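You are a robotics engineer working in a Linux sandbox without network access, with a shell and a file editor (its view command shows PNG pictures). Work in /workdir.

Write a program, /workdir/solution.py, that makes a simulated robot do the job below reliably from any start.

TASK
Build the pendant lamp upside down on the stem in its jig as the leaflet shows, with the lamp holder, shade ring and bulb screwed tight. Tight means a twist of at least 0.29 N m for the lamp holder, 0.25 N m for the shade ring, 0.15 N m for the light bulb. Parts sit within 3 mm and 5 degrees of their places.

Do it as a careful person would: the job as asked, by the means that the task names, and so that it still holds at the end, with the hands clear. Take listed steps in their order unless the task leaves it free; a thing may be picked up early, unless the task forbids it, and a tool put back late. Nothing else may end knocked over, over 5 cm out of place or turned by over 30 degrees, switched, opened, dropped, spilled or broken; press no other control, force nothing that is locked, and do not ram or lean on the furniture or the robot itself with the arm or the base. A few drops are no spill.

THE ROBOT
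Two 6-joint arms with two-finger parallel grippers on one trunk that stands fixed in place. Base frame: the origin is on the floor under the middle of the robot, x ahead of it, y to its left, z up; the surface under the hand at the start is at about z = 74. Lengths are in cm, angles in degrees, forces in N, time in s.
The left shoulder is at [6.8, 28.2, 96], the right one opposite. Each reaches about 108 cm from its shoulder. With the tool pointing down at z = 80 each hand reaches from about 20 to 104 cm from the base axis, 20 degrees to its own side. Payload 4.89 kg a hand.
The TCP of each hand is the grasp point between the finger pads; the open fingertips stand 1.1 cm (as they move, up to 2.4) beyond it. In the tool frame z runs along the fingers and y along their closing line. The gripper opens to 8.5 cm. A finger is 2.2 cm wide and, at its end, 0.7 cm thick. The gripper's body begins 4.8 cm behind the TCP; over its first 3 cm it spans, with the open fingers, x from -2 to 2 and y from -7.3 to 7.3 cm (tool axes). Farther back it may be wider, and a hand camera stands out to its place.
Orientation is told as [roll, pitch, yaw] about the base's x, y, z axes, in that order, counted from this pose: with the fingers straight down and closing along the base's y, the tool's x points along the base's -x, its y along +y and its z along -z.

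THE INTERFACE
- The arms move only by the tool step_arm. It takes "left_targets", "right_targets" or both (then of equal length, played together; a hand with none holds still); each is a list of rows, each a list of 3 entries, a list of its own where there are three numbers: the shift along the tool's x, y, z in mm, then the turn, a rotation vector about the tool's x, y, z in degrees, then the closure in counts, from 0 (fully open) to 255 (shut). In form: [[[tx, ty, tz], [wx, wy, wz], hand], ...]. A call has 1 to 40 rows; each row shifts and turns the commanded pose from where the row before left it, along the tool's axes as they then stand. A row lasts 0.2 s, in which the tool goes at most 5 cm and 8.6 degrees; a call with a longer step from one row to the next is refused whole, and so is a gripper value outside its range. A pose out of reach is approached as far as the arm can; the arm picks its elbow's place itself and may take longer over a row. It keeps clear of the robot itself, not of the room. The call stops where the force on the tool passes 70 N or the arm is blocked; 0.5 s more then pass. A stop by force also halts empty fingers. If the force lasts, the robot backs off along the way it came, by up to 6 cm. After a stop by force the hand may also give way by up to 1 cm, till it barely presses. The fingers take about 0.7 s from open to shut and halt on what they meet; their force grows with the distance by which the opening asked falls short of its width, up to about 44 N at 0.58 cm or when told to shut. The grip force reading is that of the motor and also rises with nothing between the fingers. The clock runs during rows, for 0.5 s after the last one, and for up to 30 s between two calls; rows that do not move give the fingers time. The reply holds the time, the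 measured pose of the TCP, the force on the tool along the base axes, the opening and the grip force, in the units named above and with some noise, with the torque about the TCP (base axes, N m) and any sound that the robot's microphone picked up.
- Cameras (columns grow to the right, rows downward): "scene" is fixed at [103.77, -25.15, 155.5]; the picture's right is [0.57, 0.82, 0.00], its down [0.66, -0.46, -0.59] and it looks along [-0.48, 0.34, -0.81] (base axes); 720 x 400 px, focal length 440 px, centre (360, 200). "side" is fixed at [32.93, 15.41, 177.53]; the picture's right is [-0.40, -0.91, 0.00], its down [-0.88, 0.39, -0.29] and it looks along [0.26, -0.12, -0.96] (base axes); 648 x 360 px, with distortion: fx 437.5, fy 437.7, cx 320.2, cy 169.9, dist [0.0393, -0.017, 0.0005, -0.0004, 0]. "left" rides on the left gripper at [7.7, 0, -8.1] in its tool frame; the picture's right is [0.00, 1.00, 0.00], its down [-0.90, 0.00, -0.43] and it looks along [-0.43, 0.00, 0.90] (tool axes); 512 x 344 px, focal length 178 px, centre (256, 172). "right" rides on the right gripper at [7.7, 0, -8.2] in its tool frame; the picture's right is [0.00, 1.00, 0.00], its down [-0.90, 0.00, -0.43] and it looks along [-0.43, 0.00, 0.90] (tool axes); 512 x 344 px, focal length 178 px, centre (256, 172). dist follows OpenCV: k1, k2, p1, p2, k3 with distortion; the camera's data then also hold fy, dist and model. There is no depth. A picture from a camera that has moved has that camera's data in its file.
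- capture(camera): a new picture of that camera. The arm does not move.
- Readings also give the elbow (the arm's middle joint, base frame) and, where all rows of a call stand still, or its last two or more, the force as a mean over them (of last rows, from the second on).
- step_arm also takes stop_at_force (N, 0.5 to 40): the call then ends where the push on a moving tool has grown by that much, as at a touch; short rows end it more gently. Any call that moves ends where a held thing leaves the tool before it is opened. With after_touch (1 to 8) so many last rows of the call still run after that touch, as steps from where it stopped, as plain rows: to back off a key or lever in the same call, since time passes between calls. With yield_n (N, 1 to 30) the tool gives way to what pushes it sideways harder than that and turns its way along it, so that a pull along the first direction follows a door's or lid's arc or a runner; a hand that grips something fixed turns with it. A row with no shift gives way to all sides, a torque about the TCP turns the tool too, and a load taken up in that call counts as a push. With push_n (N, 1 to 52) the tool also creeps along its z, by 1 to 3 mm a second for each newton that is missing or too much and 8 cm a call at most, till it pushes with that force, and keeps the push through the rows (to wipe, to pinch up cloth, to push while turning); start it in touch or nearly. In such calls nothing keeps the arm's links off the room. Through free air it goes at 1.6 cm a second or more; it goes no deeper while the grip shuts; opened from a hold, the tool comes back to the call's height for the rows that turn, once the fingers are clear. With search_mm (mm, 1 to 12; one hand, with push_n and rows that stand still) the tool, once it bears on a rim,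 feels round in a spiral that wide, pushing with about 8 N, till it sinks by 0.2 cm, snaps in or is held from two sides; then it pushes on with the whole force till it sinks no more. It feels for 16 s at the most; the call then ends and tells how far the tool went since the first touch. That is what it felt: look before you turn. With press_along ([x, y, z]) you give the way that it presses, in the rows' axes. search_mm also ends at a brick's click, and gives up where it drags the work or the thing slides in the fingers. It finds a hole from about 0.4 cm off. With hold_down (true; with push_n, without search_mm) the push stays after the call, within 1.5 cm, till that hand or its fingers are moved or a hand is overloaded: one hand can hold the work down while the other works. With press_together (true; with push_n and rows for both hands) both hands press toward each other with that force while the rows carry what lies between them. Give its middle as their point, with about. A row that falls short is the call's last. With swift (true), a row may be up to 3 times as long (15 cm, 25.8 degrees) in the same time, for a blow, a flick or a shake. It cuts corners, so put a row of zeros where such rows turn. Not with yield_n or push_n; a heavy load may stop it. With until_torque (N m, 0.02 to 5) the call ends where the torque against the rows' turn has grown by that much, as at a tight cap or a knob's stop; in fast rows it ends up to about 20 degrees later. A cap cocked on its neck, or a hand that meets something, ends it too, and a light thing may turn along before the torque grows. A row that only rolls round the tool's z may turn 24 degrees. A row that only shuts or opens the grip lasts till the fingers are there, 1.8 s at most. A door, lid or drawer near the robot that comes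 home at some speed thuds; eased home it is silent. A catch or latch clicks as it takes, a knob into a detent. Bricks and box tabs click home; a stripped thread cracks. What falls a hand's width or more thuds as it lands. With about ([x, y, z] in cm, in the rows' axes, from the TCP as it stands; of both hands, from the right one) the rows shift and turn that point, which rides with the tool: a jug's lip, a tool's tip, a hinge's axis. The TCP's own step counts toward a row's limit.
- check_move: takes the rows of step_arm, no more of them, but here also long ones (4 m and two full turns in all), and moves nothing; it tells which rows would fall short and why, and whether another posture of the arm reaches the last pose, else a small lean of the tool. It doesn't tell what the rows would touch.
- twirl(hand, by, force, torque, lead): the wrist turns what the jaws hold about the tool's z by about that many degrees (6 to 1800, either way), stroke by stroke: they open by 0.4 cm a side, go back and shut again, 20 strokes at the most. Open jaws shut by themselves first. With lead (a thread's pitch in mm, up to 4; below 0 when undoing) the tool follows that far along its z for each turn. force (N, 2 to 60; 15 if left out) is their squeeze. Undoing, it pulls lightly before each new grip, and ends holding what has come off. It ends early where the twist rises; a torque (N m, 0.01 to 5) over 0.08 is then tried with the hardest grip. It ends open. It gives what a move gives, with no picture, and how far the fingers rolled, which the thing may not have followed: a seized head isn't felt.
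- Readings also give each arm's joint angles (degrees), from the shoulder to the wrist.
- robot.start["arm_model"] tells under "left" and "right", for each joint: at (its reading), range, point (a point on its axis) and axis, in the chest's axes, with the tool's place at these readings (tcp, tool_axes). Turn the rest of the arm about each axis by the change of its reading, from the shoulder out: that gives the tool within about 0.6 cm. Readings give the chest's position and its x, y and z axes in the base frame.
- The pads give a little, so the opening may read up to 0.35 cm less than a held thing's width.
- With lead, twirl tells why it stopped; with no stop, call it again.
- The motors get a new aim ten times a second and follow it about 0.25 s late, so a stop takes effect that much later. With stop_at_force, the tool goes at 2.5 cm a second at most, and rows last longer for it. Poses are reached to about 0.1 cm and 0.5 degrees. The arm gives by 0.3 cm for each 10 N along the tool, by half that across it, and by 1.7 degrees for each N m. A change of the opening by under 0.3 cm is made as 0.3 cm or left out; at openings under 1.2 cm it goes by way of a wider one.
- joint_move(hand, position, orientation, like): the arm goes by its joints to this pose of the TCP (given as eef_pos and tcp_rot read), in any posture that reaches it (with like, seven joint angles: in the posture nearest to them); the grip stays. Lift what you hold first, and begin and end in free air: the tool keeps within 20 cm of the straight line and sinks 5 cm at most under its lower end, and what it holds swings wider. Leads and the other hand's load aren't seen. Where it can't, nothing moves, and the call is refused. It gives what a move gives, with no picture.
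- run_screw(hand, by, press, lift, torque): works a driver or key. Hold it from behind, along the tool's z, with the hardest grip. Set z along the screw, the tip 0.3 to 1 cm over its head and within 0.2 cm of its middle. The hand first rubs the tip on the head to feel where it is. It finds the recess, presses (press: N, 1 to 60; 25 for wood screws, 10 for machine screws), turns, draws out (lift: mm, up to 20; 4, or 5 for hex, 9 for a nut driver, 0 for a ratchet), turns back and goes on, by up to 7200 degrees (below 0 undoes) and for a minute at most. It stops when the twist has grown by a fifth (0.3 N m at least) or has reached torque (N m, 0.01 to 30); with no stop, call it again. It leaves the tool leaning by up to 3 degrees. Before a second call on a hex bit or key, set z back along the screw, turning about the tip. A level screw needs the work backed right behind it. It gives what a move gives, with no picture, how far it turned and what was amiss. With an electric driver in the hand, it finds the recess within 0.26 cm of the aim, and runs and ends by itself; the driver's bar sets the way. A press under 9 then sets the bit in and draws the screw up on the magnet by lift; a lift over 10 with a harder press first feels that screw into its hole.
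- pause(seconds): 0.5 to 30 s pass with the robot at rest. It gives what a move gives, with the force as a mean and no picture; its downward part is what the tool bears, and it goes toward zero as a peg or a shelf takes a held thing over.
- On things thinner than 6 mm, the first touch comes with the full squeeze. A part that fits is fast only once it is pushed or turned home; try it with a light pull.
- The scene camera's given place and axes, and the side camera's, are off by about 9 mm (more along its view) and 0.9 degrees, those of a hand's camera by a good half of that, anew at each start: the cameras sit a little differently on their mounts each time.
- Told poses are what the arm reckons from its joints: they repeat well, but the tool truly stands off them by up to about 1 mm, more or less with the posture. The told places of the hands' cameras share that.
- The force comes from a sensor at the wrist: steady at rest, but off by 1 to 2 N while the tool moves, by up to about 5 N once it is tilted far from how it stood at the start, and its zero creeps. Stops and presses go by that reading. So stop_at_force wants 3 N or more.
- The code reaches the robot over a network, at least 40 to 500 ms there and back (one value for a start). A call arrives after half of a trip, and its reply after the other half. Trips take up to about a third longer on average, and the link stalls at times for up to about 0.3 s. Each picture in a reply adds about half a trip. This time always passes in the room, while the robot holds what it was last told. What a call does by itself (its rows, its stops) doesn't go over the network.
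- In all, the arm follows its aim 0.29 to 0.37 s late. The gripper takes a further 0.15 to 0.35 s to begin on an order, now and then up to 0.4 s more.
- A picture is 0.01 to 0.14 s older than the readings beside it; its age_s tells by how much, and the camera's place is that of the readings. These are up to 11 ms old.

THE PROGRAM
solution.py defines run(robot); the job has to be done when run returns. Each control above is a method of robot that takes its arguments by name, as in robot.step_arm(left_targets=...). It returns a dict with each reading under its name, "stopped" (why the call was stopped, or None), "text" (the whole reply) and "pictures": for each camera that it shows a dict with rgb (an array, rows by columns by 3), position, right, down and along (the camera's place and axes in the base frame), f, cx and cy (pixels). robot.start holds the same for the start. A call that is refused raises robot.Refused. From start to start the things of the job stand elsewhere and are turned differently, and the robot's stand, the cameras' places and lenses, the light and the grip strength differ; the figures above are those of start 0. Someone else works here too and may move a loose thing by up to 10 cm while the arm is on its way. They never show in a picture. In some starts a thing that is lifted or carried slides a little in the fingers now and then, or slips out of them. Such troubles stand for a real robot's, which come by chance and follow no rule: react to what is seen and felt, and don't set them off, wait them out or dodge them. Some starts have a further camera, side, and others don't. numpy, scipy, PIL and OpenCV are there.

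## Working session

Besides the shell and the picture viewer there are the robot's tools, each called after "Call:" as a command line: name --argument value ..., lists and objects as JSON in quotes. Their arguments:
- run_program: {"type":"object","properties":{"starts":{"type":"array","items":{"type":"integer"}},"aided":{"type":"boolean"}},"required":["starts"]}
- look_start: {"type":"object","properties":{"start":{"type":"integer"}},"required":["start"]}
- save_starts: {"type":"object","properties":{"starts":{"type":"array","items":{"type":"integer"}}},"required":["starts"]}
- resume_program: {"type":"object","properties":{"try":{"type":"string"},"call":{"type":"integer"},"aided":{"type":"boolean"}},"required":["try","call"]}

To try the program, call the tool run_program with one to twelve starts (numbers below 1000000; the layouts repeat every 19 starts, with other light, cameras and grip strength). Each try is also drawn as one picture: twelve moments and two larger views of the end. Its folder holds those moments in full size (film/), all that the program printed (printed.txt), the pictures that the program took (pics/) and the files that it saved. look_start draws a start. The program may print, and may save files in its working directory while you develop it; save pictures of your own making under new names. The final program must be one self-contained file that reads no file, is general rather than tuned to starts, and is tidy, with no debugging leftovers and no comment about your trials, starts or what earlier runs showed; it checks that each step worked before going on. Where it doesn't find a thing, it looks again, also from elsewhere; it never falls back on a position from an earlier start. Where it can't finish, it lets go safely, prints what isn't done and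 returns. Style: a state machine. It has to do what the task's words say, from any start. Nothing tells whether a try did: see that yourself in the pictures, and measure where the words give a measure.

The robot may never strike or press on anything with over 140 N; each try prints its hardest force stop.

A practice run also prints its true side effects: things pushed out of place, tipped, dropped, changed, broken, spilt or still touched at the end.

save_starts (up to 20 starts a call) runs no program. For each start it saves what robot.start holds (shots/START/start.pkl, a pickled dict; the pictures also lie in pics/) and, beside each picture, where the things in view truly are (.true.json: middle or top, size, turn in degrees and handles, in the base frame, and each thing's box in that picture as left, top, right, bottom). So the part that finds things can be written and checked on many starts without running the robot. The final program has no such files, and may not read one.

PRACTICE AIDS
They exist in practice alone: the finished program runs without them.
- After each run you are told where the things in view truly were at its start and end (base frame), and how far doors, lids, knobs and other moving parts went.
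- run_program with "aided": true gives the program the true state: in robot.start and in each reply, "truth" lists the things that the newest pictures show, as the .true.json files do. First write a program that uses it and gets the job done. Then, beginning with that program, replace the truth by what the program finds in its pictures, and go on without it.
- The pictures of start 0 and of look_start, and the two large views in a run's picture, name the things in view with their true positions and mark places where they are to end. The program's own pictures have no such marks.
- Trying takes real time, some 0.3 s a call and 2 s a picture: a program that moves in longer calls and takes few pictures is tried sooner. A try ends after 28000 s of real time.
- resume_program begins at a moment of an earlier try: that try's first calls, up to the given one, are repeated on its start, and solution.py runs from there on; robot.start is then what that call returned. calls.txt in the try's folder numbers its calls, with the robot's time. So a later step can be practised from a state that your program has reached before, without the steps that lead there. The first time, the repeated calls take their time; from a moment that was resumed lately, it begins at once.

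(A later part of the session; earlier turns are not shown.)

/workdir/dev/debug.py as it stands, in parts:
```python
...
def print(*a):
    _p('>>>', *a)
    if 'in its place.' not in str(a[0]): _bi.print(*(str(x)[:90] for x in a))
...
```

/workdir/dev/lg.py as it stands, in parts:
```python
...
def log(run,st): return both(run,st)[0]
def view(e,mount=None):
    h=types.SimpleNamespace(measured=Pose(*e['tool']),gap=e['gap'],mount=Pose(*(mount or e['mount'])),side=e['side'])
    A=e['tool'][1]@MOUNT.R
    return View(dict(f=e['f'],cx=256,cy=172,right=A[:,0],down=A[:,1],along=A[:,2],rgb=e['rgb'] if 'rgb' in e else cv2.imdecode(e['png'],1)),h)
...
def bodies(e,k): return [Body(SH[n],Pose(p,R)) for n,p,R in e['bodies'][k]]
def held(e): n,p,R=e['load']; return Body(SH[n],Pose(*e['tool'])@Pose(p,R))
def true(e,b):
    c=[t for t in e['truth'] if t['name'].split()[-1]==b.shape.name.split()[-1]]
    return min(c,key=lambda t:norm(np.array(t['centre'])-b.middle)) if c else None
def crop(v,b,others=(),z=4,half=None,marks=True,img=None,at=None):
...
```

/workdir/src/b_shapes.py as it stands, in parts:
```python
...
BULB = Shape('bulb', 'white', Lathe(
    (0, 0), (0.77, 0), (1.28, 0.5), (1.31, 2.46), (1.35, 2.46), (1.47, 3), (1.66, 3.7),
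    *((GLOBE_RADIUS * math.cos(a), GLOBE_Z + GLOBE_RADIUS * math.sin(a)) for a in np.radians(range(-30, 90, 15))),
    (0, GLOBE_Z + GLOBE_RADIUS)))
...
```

View /workdir/runs/019_start39/film.png

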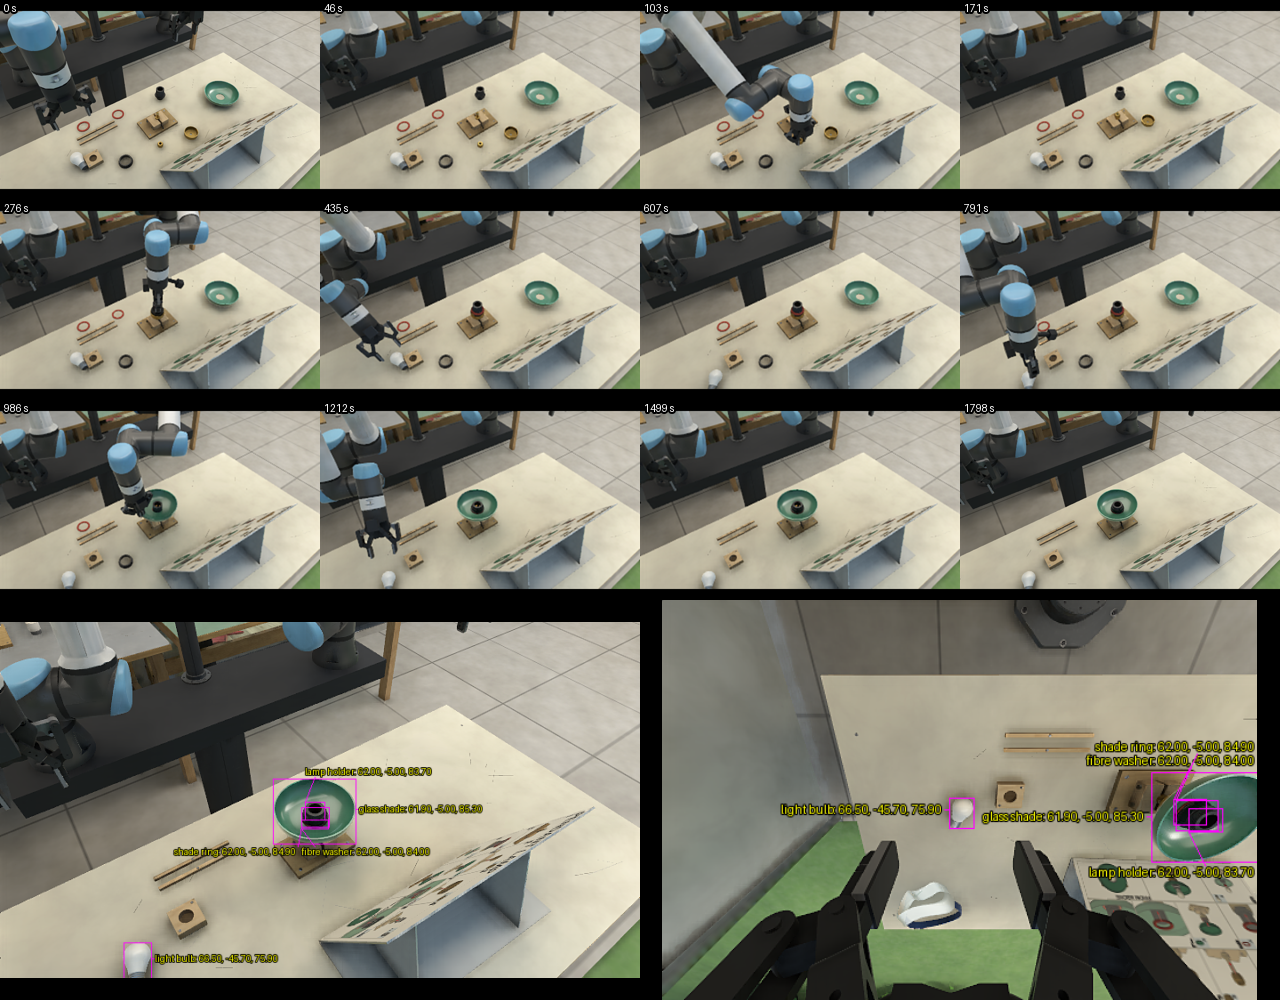

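```bash
cd /workdir && grep -n "LOOK\|LOAD\|REALIGN\|ERRAND" runs/019_start39/log.txt | grep -B1 -A0 "LOAD\|REALIGN bulb" | sed -n '30,120p' | cut -c1-120 | grep -v "^--" | paste - - | cut -c1-160 | head -40
```

```text
302:   LOAD [-0.28  0.4   2.84] moved [ 0.21  0.12 -0.  ] 7.6  ERR [-0.87  0.32 -0.21] truetilt 27	304:   LOOK 50
305:   LOAD [-0.04  0.53  2.82] moved [ 0.24  0.13 -0.03] 10.9  ERR [-1.05  0.44 -0.33] truetilt 35	307:   LOOK 51
308:   LOAD [-0.75  0.35  2.83] moved [-0.71 -0.18  0.01] 23.6  ERR [-0.28  0.23 -0.42] truetilt 45	366:   LOOK 63
367:   REALIGN bulb mid [ 64.19 -35.24  77.42] axis [-0.99  0.14  0.03] tilt 88.3 m0.74  ERR [ 0.39 -0.14 -0.08] truetil	370:   LOOK 64
371:   REALIGN bulb mid [ 63.85 -35.2   77.5 ] axis [-0.99  0.15  0.05] tilt 87.1 m0.74  ERR [ 0.05 -0.1  -0.  ] truetil	377:   LOOK 65
378:   LOAD [-1.47  0.06  2.28] moved [-0.37  0.05 -0.45] 19.7  ERR [-0.04 -0.04  0.64] truetilt 88	381:   LOOK 66
382:   LOAD [-1.55  0.1   2.31] moved [-0.08  0.04  0.03] 3.8  ERR [ 0.55 -0.3  -0.24] truetilt 19	387:   LOOK 67
388:   LOAD [-1.56  0.1   2.31] moved [-0. -0. -0.] 0.0  ERR [ 0.35 -0.19  0.48] truetilt 57	428:   LOOK 75
429:   REALIGN bulb mid [ 66.99 -43.9   75.94] axis [-0.74  0.64  0.18] tilt 79.7 m0.69  ERR [-0.11  0.1   0.04] truetil	432:   LOOK 76
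433:   REALIGN bulb mid [ 66.97 -43.97  75.94] axis [-0.72  0.67  0.18] tilt 79.7 m0.69  ERR [-0.13  0.03  0.04] truetil	439:   LOOK 77
440:   LOAD [-1.63  0.01  2.23] moved [-0.6   0.02 -0.1 ] 19.6  ERR [ 0.23 -0.15  0.55] truetilt 80	443:   LOOK 78
444:   LOAD [-1.63  0.07  2.05] moved [ 0.    0.06 -0.18] 5.3  ERR [ 0.51 -0.44 -0.33] truetilt 20	449:   LOOK 79
450:   LOAD [-1.63  0.07  2.05] moved [ 0. -0.  0.] 0.1  ERR [ 0.39 -0.31  0.55] truetilt 55	491:   LOOK 87
492:   REALIGN bulb mid [ 65.08 -44.68  75.94] axis [-0.82  0.54  0.18] tilt 79.7 m0.74  ERR [-0.12  0.02  0.04] truetil	495:   LOOK 88
496:   REALIGN bulb mid [ 65.11 -44.7   75.94] axis [-0.82  0.54  0.18] tilt 79.7 m0.74  ERR [-0.09 -0.    0.04] truetil	502:   LOOK 89
503:   LOAD [-1.62 -0.16  1.94] moved [-0.52 -0.16 -0.34] 21.5  ERR [-0.07 -0.21  0.66] truetilt 79	506:   LOOK 90
507:   LOAD [-1.73 -0.17  1.99] moved [-0.11 -0.01  0.05] 4.6  ERR [ 0.48 -0.51 -0.31] truetilt 22	512:   LOOK 91
513:   LOAD [-1.74 -0.17  1.99] moved [-0. -0. -0.] 0.0  ERR [ 0.3  -0.42  0.55] truetilt 54	555:   LOOK 99
556:   REALIGN bulb mid [ 66.39 -45.68  75.94] axis [-0.91  0.37  0.18] tilt 79.7 m0.77  ERR [-0.11  0.02  0.04] truetil	599:   LOOK 108
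600:   REALIGN bulb mid [ 66.41 -45.67  75.94] axis [-0.92  0.36  0.18] tilt 79.7 m0.76  ERR [-0.09  0.03  0.04] truetil	653:   LOOK 119
654:   LOAD [0.4  7.53 4.17] moved [ 0.29 -0.07 -0.05] 0.6  ERR [-0.03 -0.01  0.01] truetilt 0	657:   LOOK 120
658:   LOAD [0.53 7.47 4.37] moved [ 0.13 -0.06  0.21] 1.9  ERR [ 0.03  0.06 -0.1 ] truetilt 2	661:   LOOK 121
662:   LOAD [0.53 7.47 4.37] moved [ 0.  0. -0.] 0.0  ERR [0.03 0.04 0.01] truetilt 0	691:   LOOK 125
692:   LOAD [-0.06 -0.01  1.88] moved [0. 0. 0.] 0.0  ERR [ 0.1  -0.02 -0.02] truetilt 0	696:   LOOK 126
697:   LOAD [-0.06 -0.01  1.88] moved [ 0. -0.  0.] 0.0  ERR [ 0.01 -0.03  0.04] truetilt 0	725:   LOOK 130
726:   LOAD [0.01 0.   1.83] moved [ 0.  0. -0.] 0.0  ERR [ 0.06  0.01 -0.04] truetilt 0	729:   LOOK 131
730:   LOAD [-0.22  0.    2.03] moved [-0.23  0.    0.2 ] 1.5  ERR [-0.07  0.18 -0.23] truetilt 0	732:   LOOK 132
733:   LOAD [-0.22  0.01  2.03] moved [-0.  0. -0.] 0.1  ERR [-0.08  0.18 -0.24] truetilt 1	793:   LOOK 134
794:   REALIGN bulb mid [ 66.42 -45.68  75.92] axis [-0.91  0.37  0.18] tilt 79.7 m0.78  ERR [-0.08  0.02  0.02] truetil	835:   LOOK 143
836:   REALIGN bulb mid [ 66.42 -45.69  75.94] axis [-0.91  0.37  0.18] tilt 79.7 m0.77  ERR [-0.08  0.01  0.04] truetil	877:   LOOK 152
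878:   REALIGN bulb mid [ 66.46 -45.7   75.92] axis [-0.91  0.36  0.18] tilt 79.7 m0.75  ERR [-0.04  0.    0.02] truetil	922:   LOOK 161
923:   REALIGN bulb mid [ 66.38 -45.64  75.94] axis [-0.91  0.36  0.18] tilt 79.7 m0.77  ERR [-0.12  0.06  0.04] truetil	964:   LOOK 170
965:   REALIGN bulb mid [ 66.43 -45.66  75.92] axis [-0.92  0.35  0.18] tilt 79.7 m0.77  ERR [-0.07  0.04  0.02] truetil	1008:   LOOK 179
1009:   REALIGN bulb mid [ 66.39 -45.68  75.94] axis [-0.91  0.38  0.18] tilt 79.7 m0.75  ERR [-0.11  0.02  0.04] trueti	1050:   LOOK 188
1051:   REALIGN bulb mid [ 66.4  -45.7   75.94] axis [-0.91  0.37  0.18] tilt 79.7 m0.75  ERR [-0.1   0.    0.04] trueti	1094:   LOOK 197
1095:   REALIGN bulb mid [ 66.36 -45.64  75.94] axis [-0.91  0.36  0.18] tilt 79.7 m0.77  ERR [-0.14  0.06  0.04] trueti	1138:   LOOK 206
1139:   REALIGN bulb mid [ 66.38 -45.69  75.94] axis [-0.91  0.37  0.18] tilt 79.7 m0.77  ERR [-0.12  0.01  0.04] trueti	
```

```bash
cd /workdir && cat mont.py && cat > dev/t9.py <<'E'
from lg import *
L=log(19,39)
ims=[]
for i in (45,46,47,48,49,77,78,89,99,100):
    e=L[i]; v=view(e)
    if e['load']: b=held(e)
    else: b=[b for b in bodies(e,'loose') if b.shape is BULB][0]
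    print(i,e['state'],b.middle,b.tilt,true(e,b))
    ims.append(crop(v,b,half=55)); 
    if i in (47,77): ims.append(crop(v,b,half=55,marks=False))
cv2.imwrite('/tmp/m.png',np.vstack([np.hstack(ims[i:i+4]) for i in (0,4,8)]))
E
cd dev && OMP_NUM_THREADS=1 timeout 300 python3 t9.py
```

```text
import sys,cv2,numpy as np
def mont(files,out,cols=2,scale=1.0,labels=None):
    ims=[cv2.imread(f) if isinstance(f,str) else f for f in files]
    ims=[cv2.resize(i,None,fx=scale,fy=scale,interpolation=cv2.INTER_CUBIC if scale>1 else cv2.INTER_AREA) for i in ims]
    h=max(i.shape[0] for i in ims);w=max(i.shape[1] for i in ims)
    rows=(len(ims)+cols-1)//cols
    M=np.zeros((h*rows,w*cols,3),np.uint8)
    for k,i in enumerate(ims):
        i=i.copy()
        lab=labels[k] if labels else (files[k][-28:] if isinstance(files[k],str) else str(k))
        cv2.putText(i,lab,(3,12),0,0.4,(0,255,255),1)
        M[k//cols*h:k//cols*h+i.shape[0],k%cols*w:k%cols*w+i.shape[1]]=i
    cv2.imwrite(out,M)
if __name__=='__main__':
    mont(sys.argv[4:],sys.argv[1],int(sys.argv[2]),float(sys.argv[3]))
45 pick [ 60.72 -39.8   75.94] 79.70088312512166 {'name': 'light bulb', 'centre': [60.8, -39.8, 75.9], 'size': [4.5, 4.5, 7.7], 'yaw': 54.0, 'tilt': 80, 'foot_top_z': [72.7, 79.1]}
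46 pick [ 60.65 -39.83  75.94] 79.69959190401374 {'name': 'light bulb', 'centre': [60.8, -39.8, 75.9], 'size': [4.5, 4.5, 7.7], 'yaw': 54.0, 'tilt': 80, 'foot_top_z': [72.7, 79.1]}
47 pick [ 60.65 -39.77  78.43] 79.71330867114162 {'name': 'light bulb', 'centre': [60.8, -39.7, 78.3], 'size': [4.5, 4.5, 7.7], 'yaw': 53.0, 'tilt': 80, 'foot_top_z': [75.1, 81.6]}
48 stand [ 62.42 -35.07  81.64] 0.06423901684662711 {'name': 'light bulb', 'centre': [62.9, -35.2, 81.9], 'size': [4.5, 4.5, 7.7], 'yaw': 24.0, 'tilt': 22, 'foot_top_z': [77.1, 86.6]}
49 stand [ 62.43 -35.1   81.65] 0.0703910410893594 {'name': 'light bulb', 'centre': [63.1, -35.3, 81.9], 'size': [4.5, 4.5, 7.7], 'yaw': 26.0, 'tilt': 27, 'foot_top_z': [77.0, 86.8]}
77 pick [ 66.97 -43.96  78.41] 79.72545288299341 {'name': 'light bulb', 'centre': [67.1, -44.0, 78.3], 'size': [4.5, 4.5, 7.7], 'yaw': 43.0, 'tilt': 80, 'foot_top_z': [74.7, 82.0]}
78 stand [ 62.35 -35.09  81.68] 0.24433798928702316 {'name': 'light bulb', 'centre': [62.0, -34.7, 82.1], 'size': [4.5, 4.5, 7.7], 'yaw': 15.0, 'tilt': 20, 'foot_top_z': [77.4, 86.8]}
89 pick [ 65.06 -44.79  78.47] 79.73842065722775 {'name': 'light bulb', 'centre': [65.2, -44.8, 78.4], 'size': [4.5, 4.5, 7.7], 'yaw': 28.0, 'tilt': 79, 'foot_top_z': [74.9, 81.9]}
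99 pick [ 66.53 -45.77  75.91] 79.69489946121816 {'name': 'light bulb', 'centre': [66.5, -45.7, 75.9], 'size': [4.5, 4.5, 7.7], 'yaw': -93.0, 'tilt': 80, 'foot_top_z': [72.2, 79.6]}
100 pick [ 66.39 -45.68  75.94] 79.69965440708008 {'name': 'light bulb', 'centre': [66.5, -45.7, 75.9], 'size': [4.5, 4.5, 7.7], 'yaw': -93.0, 'tilt': 80, 'foot_top_z': [72.2, 79.6]}
```

View /tmp/m.png

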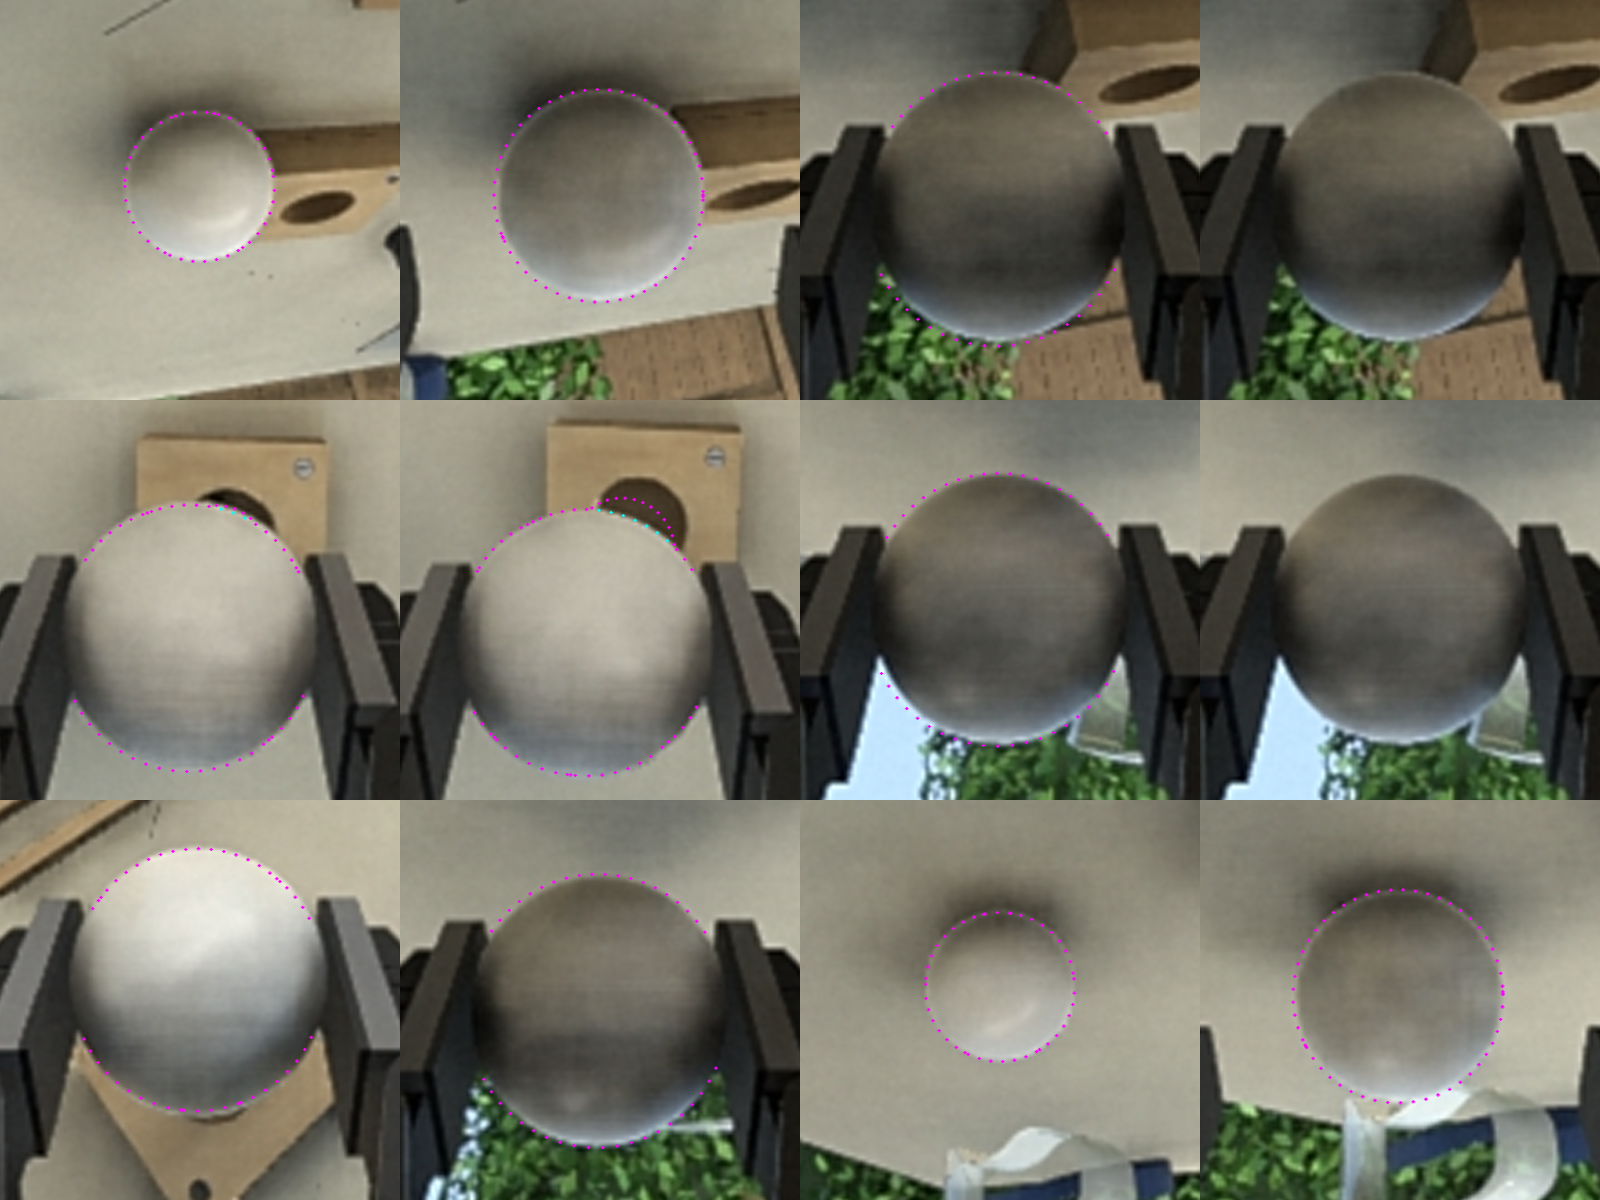

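```bash
cd /workdir && grep -n -B22 -A22 ">>> MOUNT" runs/019_start42/log.txt | cut -c1-330 | head -90; grep -n "found\|>>>\|ERRAND" runs/019_start42/log.txt | cut -c1-220
```

```text
195-   LOOK 31
196-   REALIGN washer mid [ 60.77 -18.48  74.19] axis [0. 0. 1.] tilt 0.0 m0.87  ERR [-0.03  0.12 -0.01] truetilt 0 grasp 0.0
197-   #150 333s r n1  [60.72, -18.49, 84.98] [0.0, 0.0, -0.1] F[0.5, 0.1, -0.3] T[0.0, 0.09, 0.02] g7.72/0  
198-   #151 335s r n5  [60.71, -18.51, 78.97] [0.0, 0.0, -0.1] F[0.0, 0.4, -0.3] T[-0.05, 0.01, 0.0] g7.72/0  
199-   LOOK 32
200-   REALIGN washer mid [ 60.78 -18.5   74.19] axis [-0. -0.  1.] tilt 0.0 m0.87  ERR [-0.02  0.1  -0.01] truetilt 0 grasp 0.0
201-   #153 336s r n1  [60.72, -18.51, 78.98] [0.0, 0.0, -0.1] F[0.1, 0.6, -0.2] T[-0.07, 0.01, -0.01] g7.72/0  
202-   #154 338s r n3  [60.72, -18.5, 78.02] [0.0, 0.0, -0.1] F[0.6, 0.3, 0.6] T[-0.04, 0.08, 0.01] g7.72/0  
203-   #155 340s r n7 {'stop_at_force': 6} [60.72, -18.51, 75.95] [0.0, 0.0, -0.1] F[-0.2, 0.3, 0.0] T[-0.05, -0.03, 0.01] g7.72/0  
204-   #156 342s r n1  [60.75, -18.5, 76.04] [0.1, 0.0, -0.1] F[-0.2, 0.4, 0.3] T[-0.05, -0.01, 0.0] g5.36/44  
205-   #157 344s r n5 {'stop_at_force': 12} [60.71, -18.51, 78.51] [0.1, 0.0, -0.1] F[0.3, 0.0, -0.8] T[0.03, 0.03, -0.01] g5.36/43  
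206-   LOOK 33
207-   LOAD [-0.03 -0.    1.85] moved [-0.  0. -0.] 0.0  ERR [-0.06  0.09 -0.04] truetilt 0
208-== mount (call 158, 344s, step 3)
209-   #160 351s r n23  [61.82, 0.03, 90.62] [0.1, 0.1, -0.1] F[0.2, 0.0, -1.0] T[0.03, 0.04, -0.03] g5.36/43  
210-   LOOK 34
211-   LOAD [-0.02 -0.    1.85] moved [ 0. -0.  0.] 0.1  ERR [-0.06  0.03 -0.03] truetilt 0
212-   #163 354s r n2  [61.83, 0.02, 90.62] [0.1, 0.0, -0.1] F[0.2, 0.2, -0.9] T[-0.01, 0.04, -0.01] g5.36/43  
213-   #164 355s r n3  [61.85, 0.04, 89.16] [0.1, 0.1, -0.1] F[0.6, 0.2, -0.1] T[-0.04, 0.08, 0.01] g5.36/43  
214-   #165 360s r n33 {'stop_at_force': 4} [61.85, 0.07, 86.26] [0.1, 0.1, -0.1] F[-0.4, -3.1, 1.8] T[-0.05, 0.2, -0.06] g3.80/27 STOP 
215-   #166 378s r n3 {'push_n': 5, 'search_mm': 3} [61.85, 0.08, 86.25] [0.0, -0.1, -1.3] F[-14.2, -13.0, 9.2] T[0.07, -0.05, 0.34] g3.80/43  the right tool went since the first touch: [0.0, 0.01, -0.01]
216-   #167 380s r n7  [61.88, 0.08, 86.73] [-0.6, 1.0, -1.7] F[3.9, 2.0, -6.6] T[-0.24, -0.02, 0.0] g3.84/44 STOP stops so far: 1, the hardest at 70 N | stopped in row 7 (right hand): the force on the tool passed its limit at 70 N (the readings are from after the stop); the commanded pose is now the measured one
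217:>>> MOUNT: the right hand was stopped in row 7 (right hand): the force on the tool passed its limit at 70 N (the readings are from after the stop); the commanded pose is now the measured one
218-== recover (call 167, 380s, step 3)
219-== put_down (call 167, 380s, step 3)
220-   #169 382s r n26  [61.68, 0.08, 88.32] [-0.4, 1.4, -1.7] F[-0.9, -1.4, -6.9] T[0.09, 0.14, -0.02] g3.84/43 STOP stops so far: 2, the hardest at 70 N | stopped in row 5 (right hand): the force on the tool passed its limit at 70 N (the readings are from after the stop); the commanded pose is now the measured one
221->>> PUT_DOWN: the right hand was stopped in row 5 (right hand): the force on the tool passed its limit at 70 N (the readings are from after the stop); the commanded pose is now the measured one
222-== recover (call 169, 382s, step 3)
223-== put_down (call 169, 382s, step 3)
224-   #171 384s r n25  [59.87, 1.99, 90.55] [-0.3, 1.1, -1.7] F[0.4, 0.2, -0.2] T[-0.02, 0.05, -0.01] g0.68/2 STOP stops so far: 2, the hardest at 70 N | stopped in row 5 (right hand): the held thing left the tool; the commanded pose is now the measured one
225->>> PUT_DOWN: the washer has slipped out of the fingers
226-== recover (call 171, 384s, step 3)
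227-== survey (call 171, 384s, step 3)
228-   #172 388s r n11  [54.02, -12.01, 107.97] [-0.1, -0.1, 24.9] F[0.1, 0.0, -0.4] T[0.02, -0.01, -0.01] g0.00/31  stops so far: 2, the hardest at 70 N
229-   #173 390s r n1  [54.02, -12.0, 108.02] [-0.1, -0.1, 24.9] F[-0.3, 0.1, -0.3] T[0.01, -0.03, -0.03] g8.53/0  stops so far: 2, the hardest at 70 N
230-   LOOK 35
231-   #175 393s r n10  [53.99, -36.05, 107.98] [-0.1, -0.1, 24.9] F[0.1, 0.2, -0.3] T[-0.01, 0.04, 0.0] g8.53/0  stops so far: 2, the hardest at 70 N
232-   #176 394s r n1  [54.0, -36.03, 107.98] [-0.1, -0.1, 24.9] F[-0.1, 0.1, -0.2] T[0.02, 0.0, 0.0] g8.53/0  stops so far: 2, the hardest at 70 N
233-   LOOK 36
234-   #178 397s r n7  [51.97, -45.97, 108.01] [0.0, 0.1, 0.0] F[0.1, 0.8, -0.3] T[-0.12, 0.02, -0.02] g8.53/0  stops so far: 2, the hardest at 70 N
235-   #179 400s l n7  [53.97, 35.99, 107.89] [0.0, 0.0, -25.4] F[0.4, -0.3, 0.2] T[0.04, 0.06, -0.01] g8.53/0  stops so far: 2, the hardest at 70 N
236-   #180 401s l n1  [53.97, 36.0, 107.89] [0.0, 0.0, -25.4] F[-0.1, 0.2, 0.3] T[-0.03, -0.01, -0.01] g8.53/0  stops so far: 2, the hardest at 70 N
237-   LOOK 37
238-   #182 404s l n10  [53.81, 11.97, 107.84] [0.0, 0.0, -25.4] F[0.4, -0.7, 0.2] T[0.1, 0.06, -0.01] g8.53/0  stops so far: 2, the hardest at 70 N
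239-   #183 405s l n2  [54.02, 12.02, 107.95] [0.0, 0.0, -25.3] F[-0.1, 0.1, -0.1] T[-0.01, -0.01, -0.01] g8.53/0  stops so far: 2, the hardest at 70 N
--
380-   BORNE True 1 bulb mid [ 62.42 -29.99  78.32] axis [ 0.   -0.01  1.  ] tilt 0.4 m0.91 moved [ 0.01 -0.13 -0.02]  ERR [0.01 0.25 0.04] truetilt 0
381-== choose (call 300, 636s, step 4)
382-   #301 640s r n14  [52.13, -46.08, 107.97] [0.0, 0.3, 0.1] F[0.2, 0.7, -0.6] T[-0.06, 0.05, -0.01] g8.48/0  stops so far: 2, the hardest at 70 N
383-   ERRAND left shade mid [63.88 21.81 75.8 ] axis [ 0. -0.  1.] tilt 0.0 m0.74 MOUNT yaw 0 lean 10 slant 10 width 0.5 open 2.7 cost 1.00/1.04
384-== pick (call 302, 640s, step 4)
385-   #303 644s l n12  [63.89, 31.58, 87.43] [-10.1, 0.2, 0.2] F[-0.1, -1.3, 0.6] T[0.2, -0.02, -0.01] g8.53/0  stops so far: 2, the hardest at 70 N
386-   #304 645s l n1  [63.89, 31.58, 87.45] [-10.0, 0.1, 0.2] F[-0.3, -1.2, 0.9] T[0.2, -0.05, 0.0] g8.53/0  stops so far: 2, the hardest at 70 N
387-   LOOK 66
388-   REALIGN shade mid [63.88 21.82 75.8 ] axis [ 0. -0.  1.] tilt 0.0 m0.74  ERR [-0.02  0.02  0.  ] truetilt 0 grasp 1.0
389-   #306 647s l n1  [63.89, 31.58, 87.45] [-10.0, 0.1, 0.2] F[0.0, -1.1, 0.9] T[0.19, -0.01, -0.01] g2.64/0  stops so far: 2, the hardest at 70 N
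390-   #307 649s l n4  [63.89, 30.58, 81.57] [-10.0, 0.1, 0.2] F[-0.1, -1.0, 1.1] T[0.17, -0.04, 0.01] g2.64/0  stops so far: 2, the hardest at 70 N
391-   LOOK 67
392-   REALIGN shade mid [63.88 21.82 75.81] axis [0. 0. 1.] tilt 0.0 m0.74  ERR [-0.02  0.02  0.01] truetilt 0 grasp 1.0
393-   #309 651s l n1  [63.89, 30.58, 81.59] [-10.0, 0.1, 0.2] F[-0.3, -0.8, 1.5] T[0.15, -0.05, 0.0] g2.64/0  stops so far: 2, the hardest at 70 N
394-   #310 652s l n2  [63.79, 30.42, 80.6] [-10.0, 0.1, 0.2] F[0.1, -0.9, 0.7] T[0.16, 0.01, -0.01] g2.64/0  stops so far: 2, the hardest at 70 N
395-   #311 655s l n7 {'stop_at_force': 6} [63.81, 30.07, 78.56] [-10.0, 0.2, 0.2] F[-0.6, -1.4, 0.7] T[0.21, -0.09, 0.01] g2.64/0  stops so far: 2, the hardest at 70 N
396-   #312 656s l n1  [63.81, 30.07, 78.55] [-9.8, 0.1, 0.2] F[0.4, -1.0, 0.6] T[0.32, 0.0, 0.0] g0.40/41  stops so far: 2, the hardest at 70 N
397-   #313 658s l n5 {'stop_at_force': 12} [63.84, 30.1, 81.09] [-9.8, 0.1, 0.2] F[-0.2, -1.4, -2.1] T[0.36, -0.04, -0.02] g0.40/41  stops so far: 2, the hardest at 70 N
398-   LOOK 68
399-   LOAD [ 0.56 -7.51  4.01] moved [ 0.61  0.11 -0.09] 1.0  ERR [0.   0.02 0.02] truetilt 1
400-== mount (call 314, 658s, step 4)
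401-   #316 662s l n26  [63.49, 22.18, 84.89] [-9.7, 0.1, 0.2] F[-0.4, -0.4, 0.4] T[0.08, -0.08, -0.01] g0.00/35 STOP stops so far: 2, the hardest at 70 N | stopped in row 10 (left hand): the held thing left the tool; the commanded pose is now the measured one
402:>>> MOUNT: the shade has slipped out of the fingers
403-== recover (call 316, 662s, step 4)
404-== survey (call 316, 662s, step 4)
405-   #317 665s l n11  [61.95, 11.99, 108.08] [-0.2, 0.1, -0.2] F[0.0, -1.0, 0.1] T[0.15, -0.02, -0.02] g0.00/35  stops so far: 2, the hardest at 70 N
406-   #318 667s l n1  [61.96, 11.99, 108.06] [-0.2, 0.1, -0.2] F[0.4, -1.0, 0.3] T[0.15, 0.04, -0.03] g8.48/0  stops so far: 2, the hardest at 70 N
407-   LOOK 69
408-   #320 671s l n10  [61.95, 36.0, 108.04] [-0.3, 0.1, -0.2] F[0.2, -1.4, 1.0] T[0.21, -0.01, -0.02] g8.48/0  stops so far: 2, the hardest at 70 N
409-   #321 672s l n1  [61.95, 35.98, 108.03] [-0.2, 0.1, -0.2] F[0.0, -1.4, 0.7] T[0.2, -0.03, -0.02] g8.48/0  stops so far: 2, the hardest at 70 N
410-   LOOK 70
411-   #323 675s l n7  [51.96, 45.99, 108.03] [-0.3, 0.1, -0.2] F[0.4, -1.0, 0.4] T[0.14, 0.03, -0.01] g8.48/0  stops so far: 2, the hardest at 70 N
412-   #324 677s r n7  [62.08, -36.05, 107.87] [0.1, 0.4, 0.1] F[0.1, -0.5, -0.4] T[0.09, 0.02, 0.0] g8.48/0  stops so far: 2, the hardest at 70 N
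413-   #325 678s r n1  [62.08, -36.05, 107.87] [0.1, 0.4, 0.1] F[0.0, -0.5, -0.6] T[0.1, 0.01, 0.0] g8.48/0  stops so far: 2, the hardest at 70 N
414-   LOOK 71
415-   #327 682s r n10  [62.03, -12.05, 107.97] [0.0, 0.4, 0.1] F[0.4, -0.1, -0.4] T[0.03, 0.04, 0.0] g8.48/0  stops so far: 2, the hardest at 70 N
416-   #328 683s r n1  [62.03, -12.07, 107.98] [0.0, 0.4, 0.1] F[0.3, -0.3, -0.6] T[0.06, 0.03, 0.0] g8.48/0  stops so far: 2, the hardest at 70 N
417-   LOOK 72
418-== search (call 329, 683s, step 4)
419-   STRAY shade [63.77 15.93 77.89] [84.03  0.84 78.53] [75.29 58.06 86.68] [57.35 14.83 78.15] [59.44 21.2  76.26] [60.63  9.84 78.69]
420-   #330 689s r n13  [52.09, -46.09, 107.95] [0.0, 0.3, 0.1] F[-0.4, 0.0, 0.0] T[0.03, -0.04, 0.01] g8.48/0  stops so far: 2, the hardest at 70 N
421-   #332 694s l n20  [63.7, 18.31, 86.63] [-0.1, -12.0, -90.1] F[-0.2, -1.5, 0.6] T[0.23, -0.04, 0.01] g8.48/0  stops so far: 2, the hardest at 70 N
422-   #333 695s l n1  [63.7, 18.32, 86.64] [-0.1, -12.0, -90.1] F[-0.1, -1.1, 0.5] T[0.17, -0.03, 0.01] g8.48/0  stops so far: 2, the hardest at 70 N
423-   LOOK 73
45:   found jig mid [61.97  0.05 77.77] axis [ 0. -0.  1.] tilt 0.0 m1.00
46:   found bulb stand mid [ 62.39 -29.85  74.87] axis [ 0. -0.  1.] tilt 0.0 m0.76
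47:   found rails mid [ 51.36 -23.49  74.4 ] axis [ 0. -0.  1.] tilt 0.0 m0.73
48:   found shade mid [63.88 21.81 75.8 ] axis [ 0. -0.  1.] tilt 0.0 m0.74
49:   found lamp holder mid [46.24 21.71 77.  ] axis [ 0. -0.  1.] tilt 0.0 m0.69
50:   found cup mid [48.21  2.87 75.01] axis [0. 0. 1.] tilt 0.0 m0.73
51:   found shade ring mid [44.91 -9.14 74.76] axis [-0. -0.  1.] tilt 0.0 m0.62
52:   found washer mid [ 60.77 -18.48  74.2 ] axis [-0. -0.  1.] tilt 0.0 m0.87
53:   found washer mid [ 53.46 -29.52  74.99] axis [0.22 0.02 0.97] tilt 13.1 m0.86
54:   found spacer mid [60.54 39.5  74.9 ] axis [-0.  0.  1.] tilt 0.0 m0.66
55:   found bulb mid [ 70.1  -38.81  75.95] axis [-0.84  0.51  0.18] tilt 79.7 m0.74
59:   ERRAND left spacer mid [60.54 39.5  74.9 ] axis [-0.  0.  1.] tilt 0.0 m0.66 MOUNT yaw 0 lean 0 slant 0 width 2.4 open 4.6 cost 0.00/0.00
90:>>> The spacer is in its place.
92:   ERRAND left cup mid [48.21  2.87 75.01] axis [0. 0. 1.] tilt 0.0 m0.73 MOUNT yaw -0 lean 0 slant 0 width 5.8 open 8.0 cost 0.00/0.00
123:>>> The cup is in its place.
125:   ERRAND left lamp holder mid [46.24 21.71 77.  ] axis [ 0. -0.  1.] tilt 0.0 m0.69 MOUNT yaw 0 lean 0 slant 0 width 3.8 open 6.0 cost 0.00/0.00
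188:>>> The lamp holder is in its place.
191:   ERRAND right washer mid [ 60.77 -18.48  74.2 ] axis [-0. -0.  1.] tilt 0.0 m0.87 MOUNT yaw -0 lean 0 slant 0 width 5.5 open 7.7 cost 0.00/0.00
217:>>> MOUNT: the right hand was stopped in row 7 (right hand): the force on the tool passed its limit at 70 N (the readings are from after the stop); the commanded pose is now the measured one
221:>>> PUT_DOWN: the right hand was stopped in row 5 (right hand): the force on the tool passed its limit at 70 N (the readings are from after the stop); the commanded pose is now the measured one
225:>>> PUT_DOWN: the washer has slipped out of the fingers
257:>>> The washer is in its place.
260:   ERRAND right bulb mid [ 70.1  -38.81  75.95] axis [-0.84  0.51  0.18] tilt 79.7 m0.74 STAND yaw -26 lean 41 slant 40 width 4.5 open 6.7 cost 0.64/1.56
281:>>> STAND: there is no room to put the bulb in its place
350:   ERRAND right bulb mid [ 65.87 -39.08  75.92] axis [-0.76 -0.63  0.18] tilt 79.7 m0.72 STAND yaw 34 lean 41 slant 40 width 4.5 open 6.7 cost 0.64/1.64
383:   ERRAND left shade mid [63.88 21.81 75.8 ] axis [ 0. -0.  1.] tilt 0.0 m0.74 MOUNT yaw 0 lean 10 slant 10 width 0.5 open 2.7 cost 1.00/1.04
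402:>>> MOUNT: the shade has slipped out of the fingers
434:   ERRAND left shade mid [63.1  16.03 75.8 ] axis [-0. -0.  1.] tilt 0.1 m0.90 MOUNT yaw -0 lean 10 slant 10 width 0.5 open 2.7 cost 1.00/1.04
465:>>> The shade is in its place.
468:   ERRAND right washer mid [ 53.46 -29.52  74.99] axis [0.22 0.02 0.97] tilt 13.1 m0.86 MOUNT yaw -24 lean 13 slant 0 width 5.5 open 7.7 cost 0.00/0.31
499:>>> The washer is in its place.
501:   ERRAND right shade ring mid [44.91 -9.16 74.74] axis [-0. -0.  1.] tilt 0.0 m0.78 MOUNT yaw -0 lean 0 slant 0 width 4.8 open 7.0 cost 0.00/0.00
574:>>> The shade ring is in its place.
576:   ERRAND right bulb mid [ 62.41 -29.85  78.34] axis [0. 0. 1.] tilt 0.0 m1.00 MOUNT yaw 0 lean 0 slant 0 width 4.5 open 6.7 cost 0.00/0.00
640:>>> The bulb is in its place.
644:>>> The lamp is built.
```

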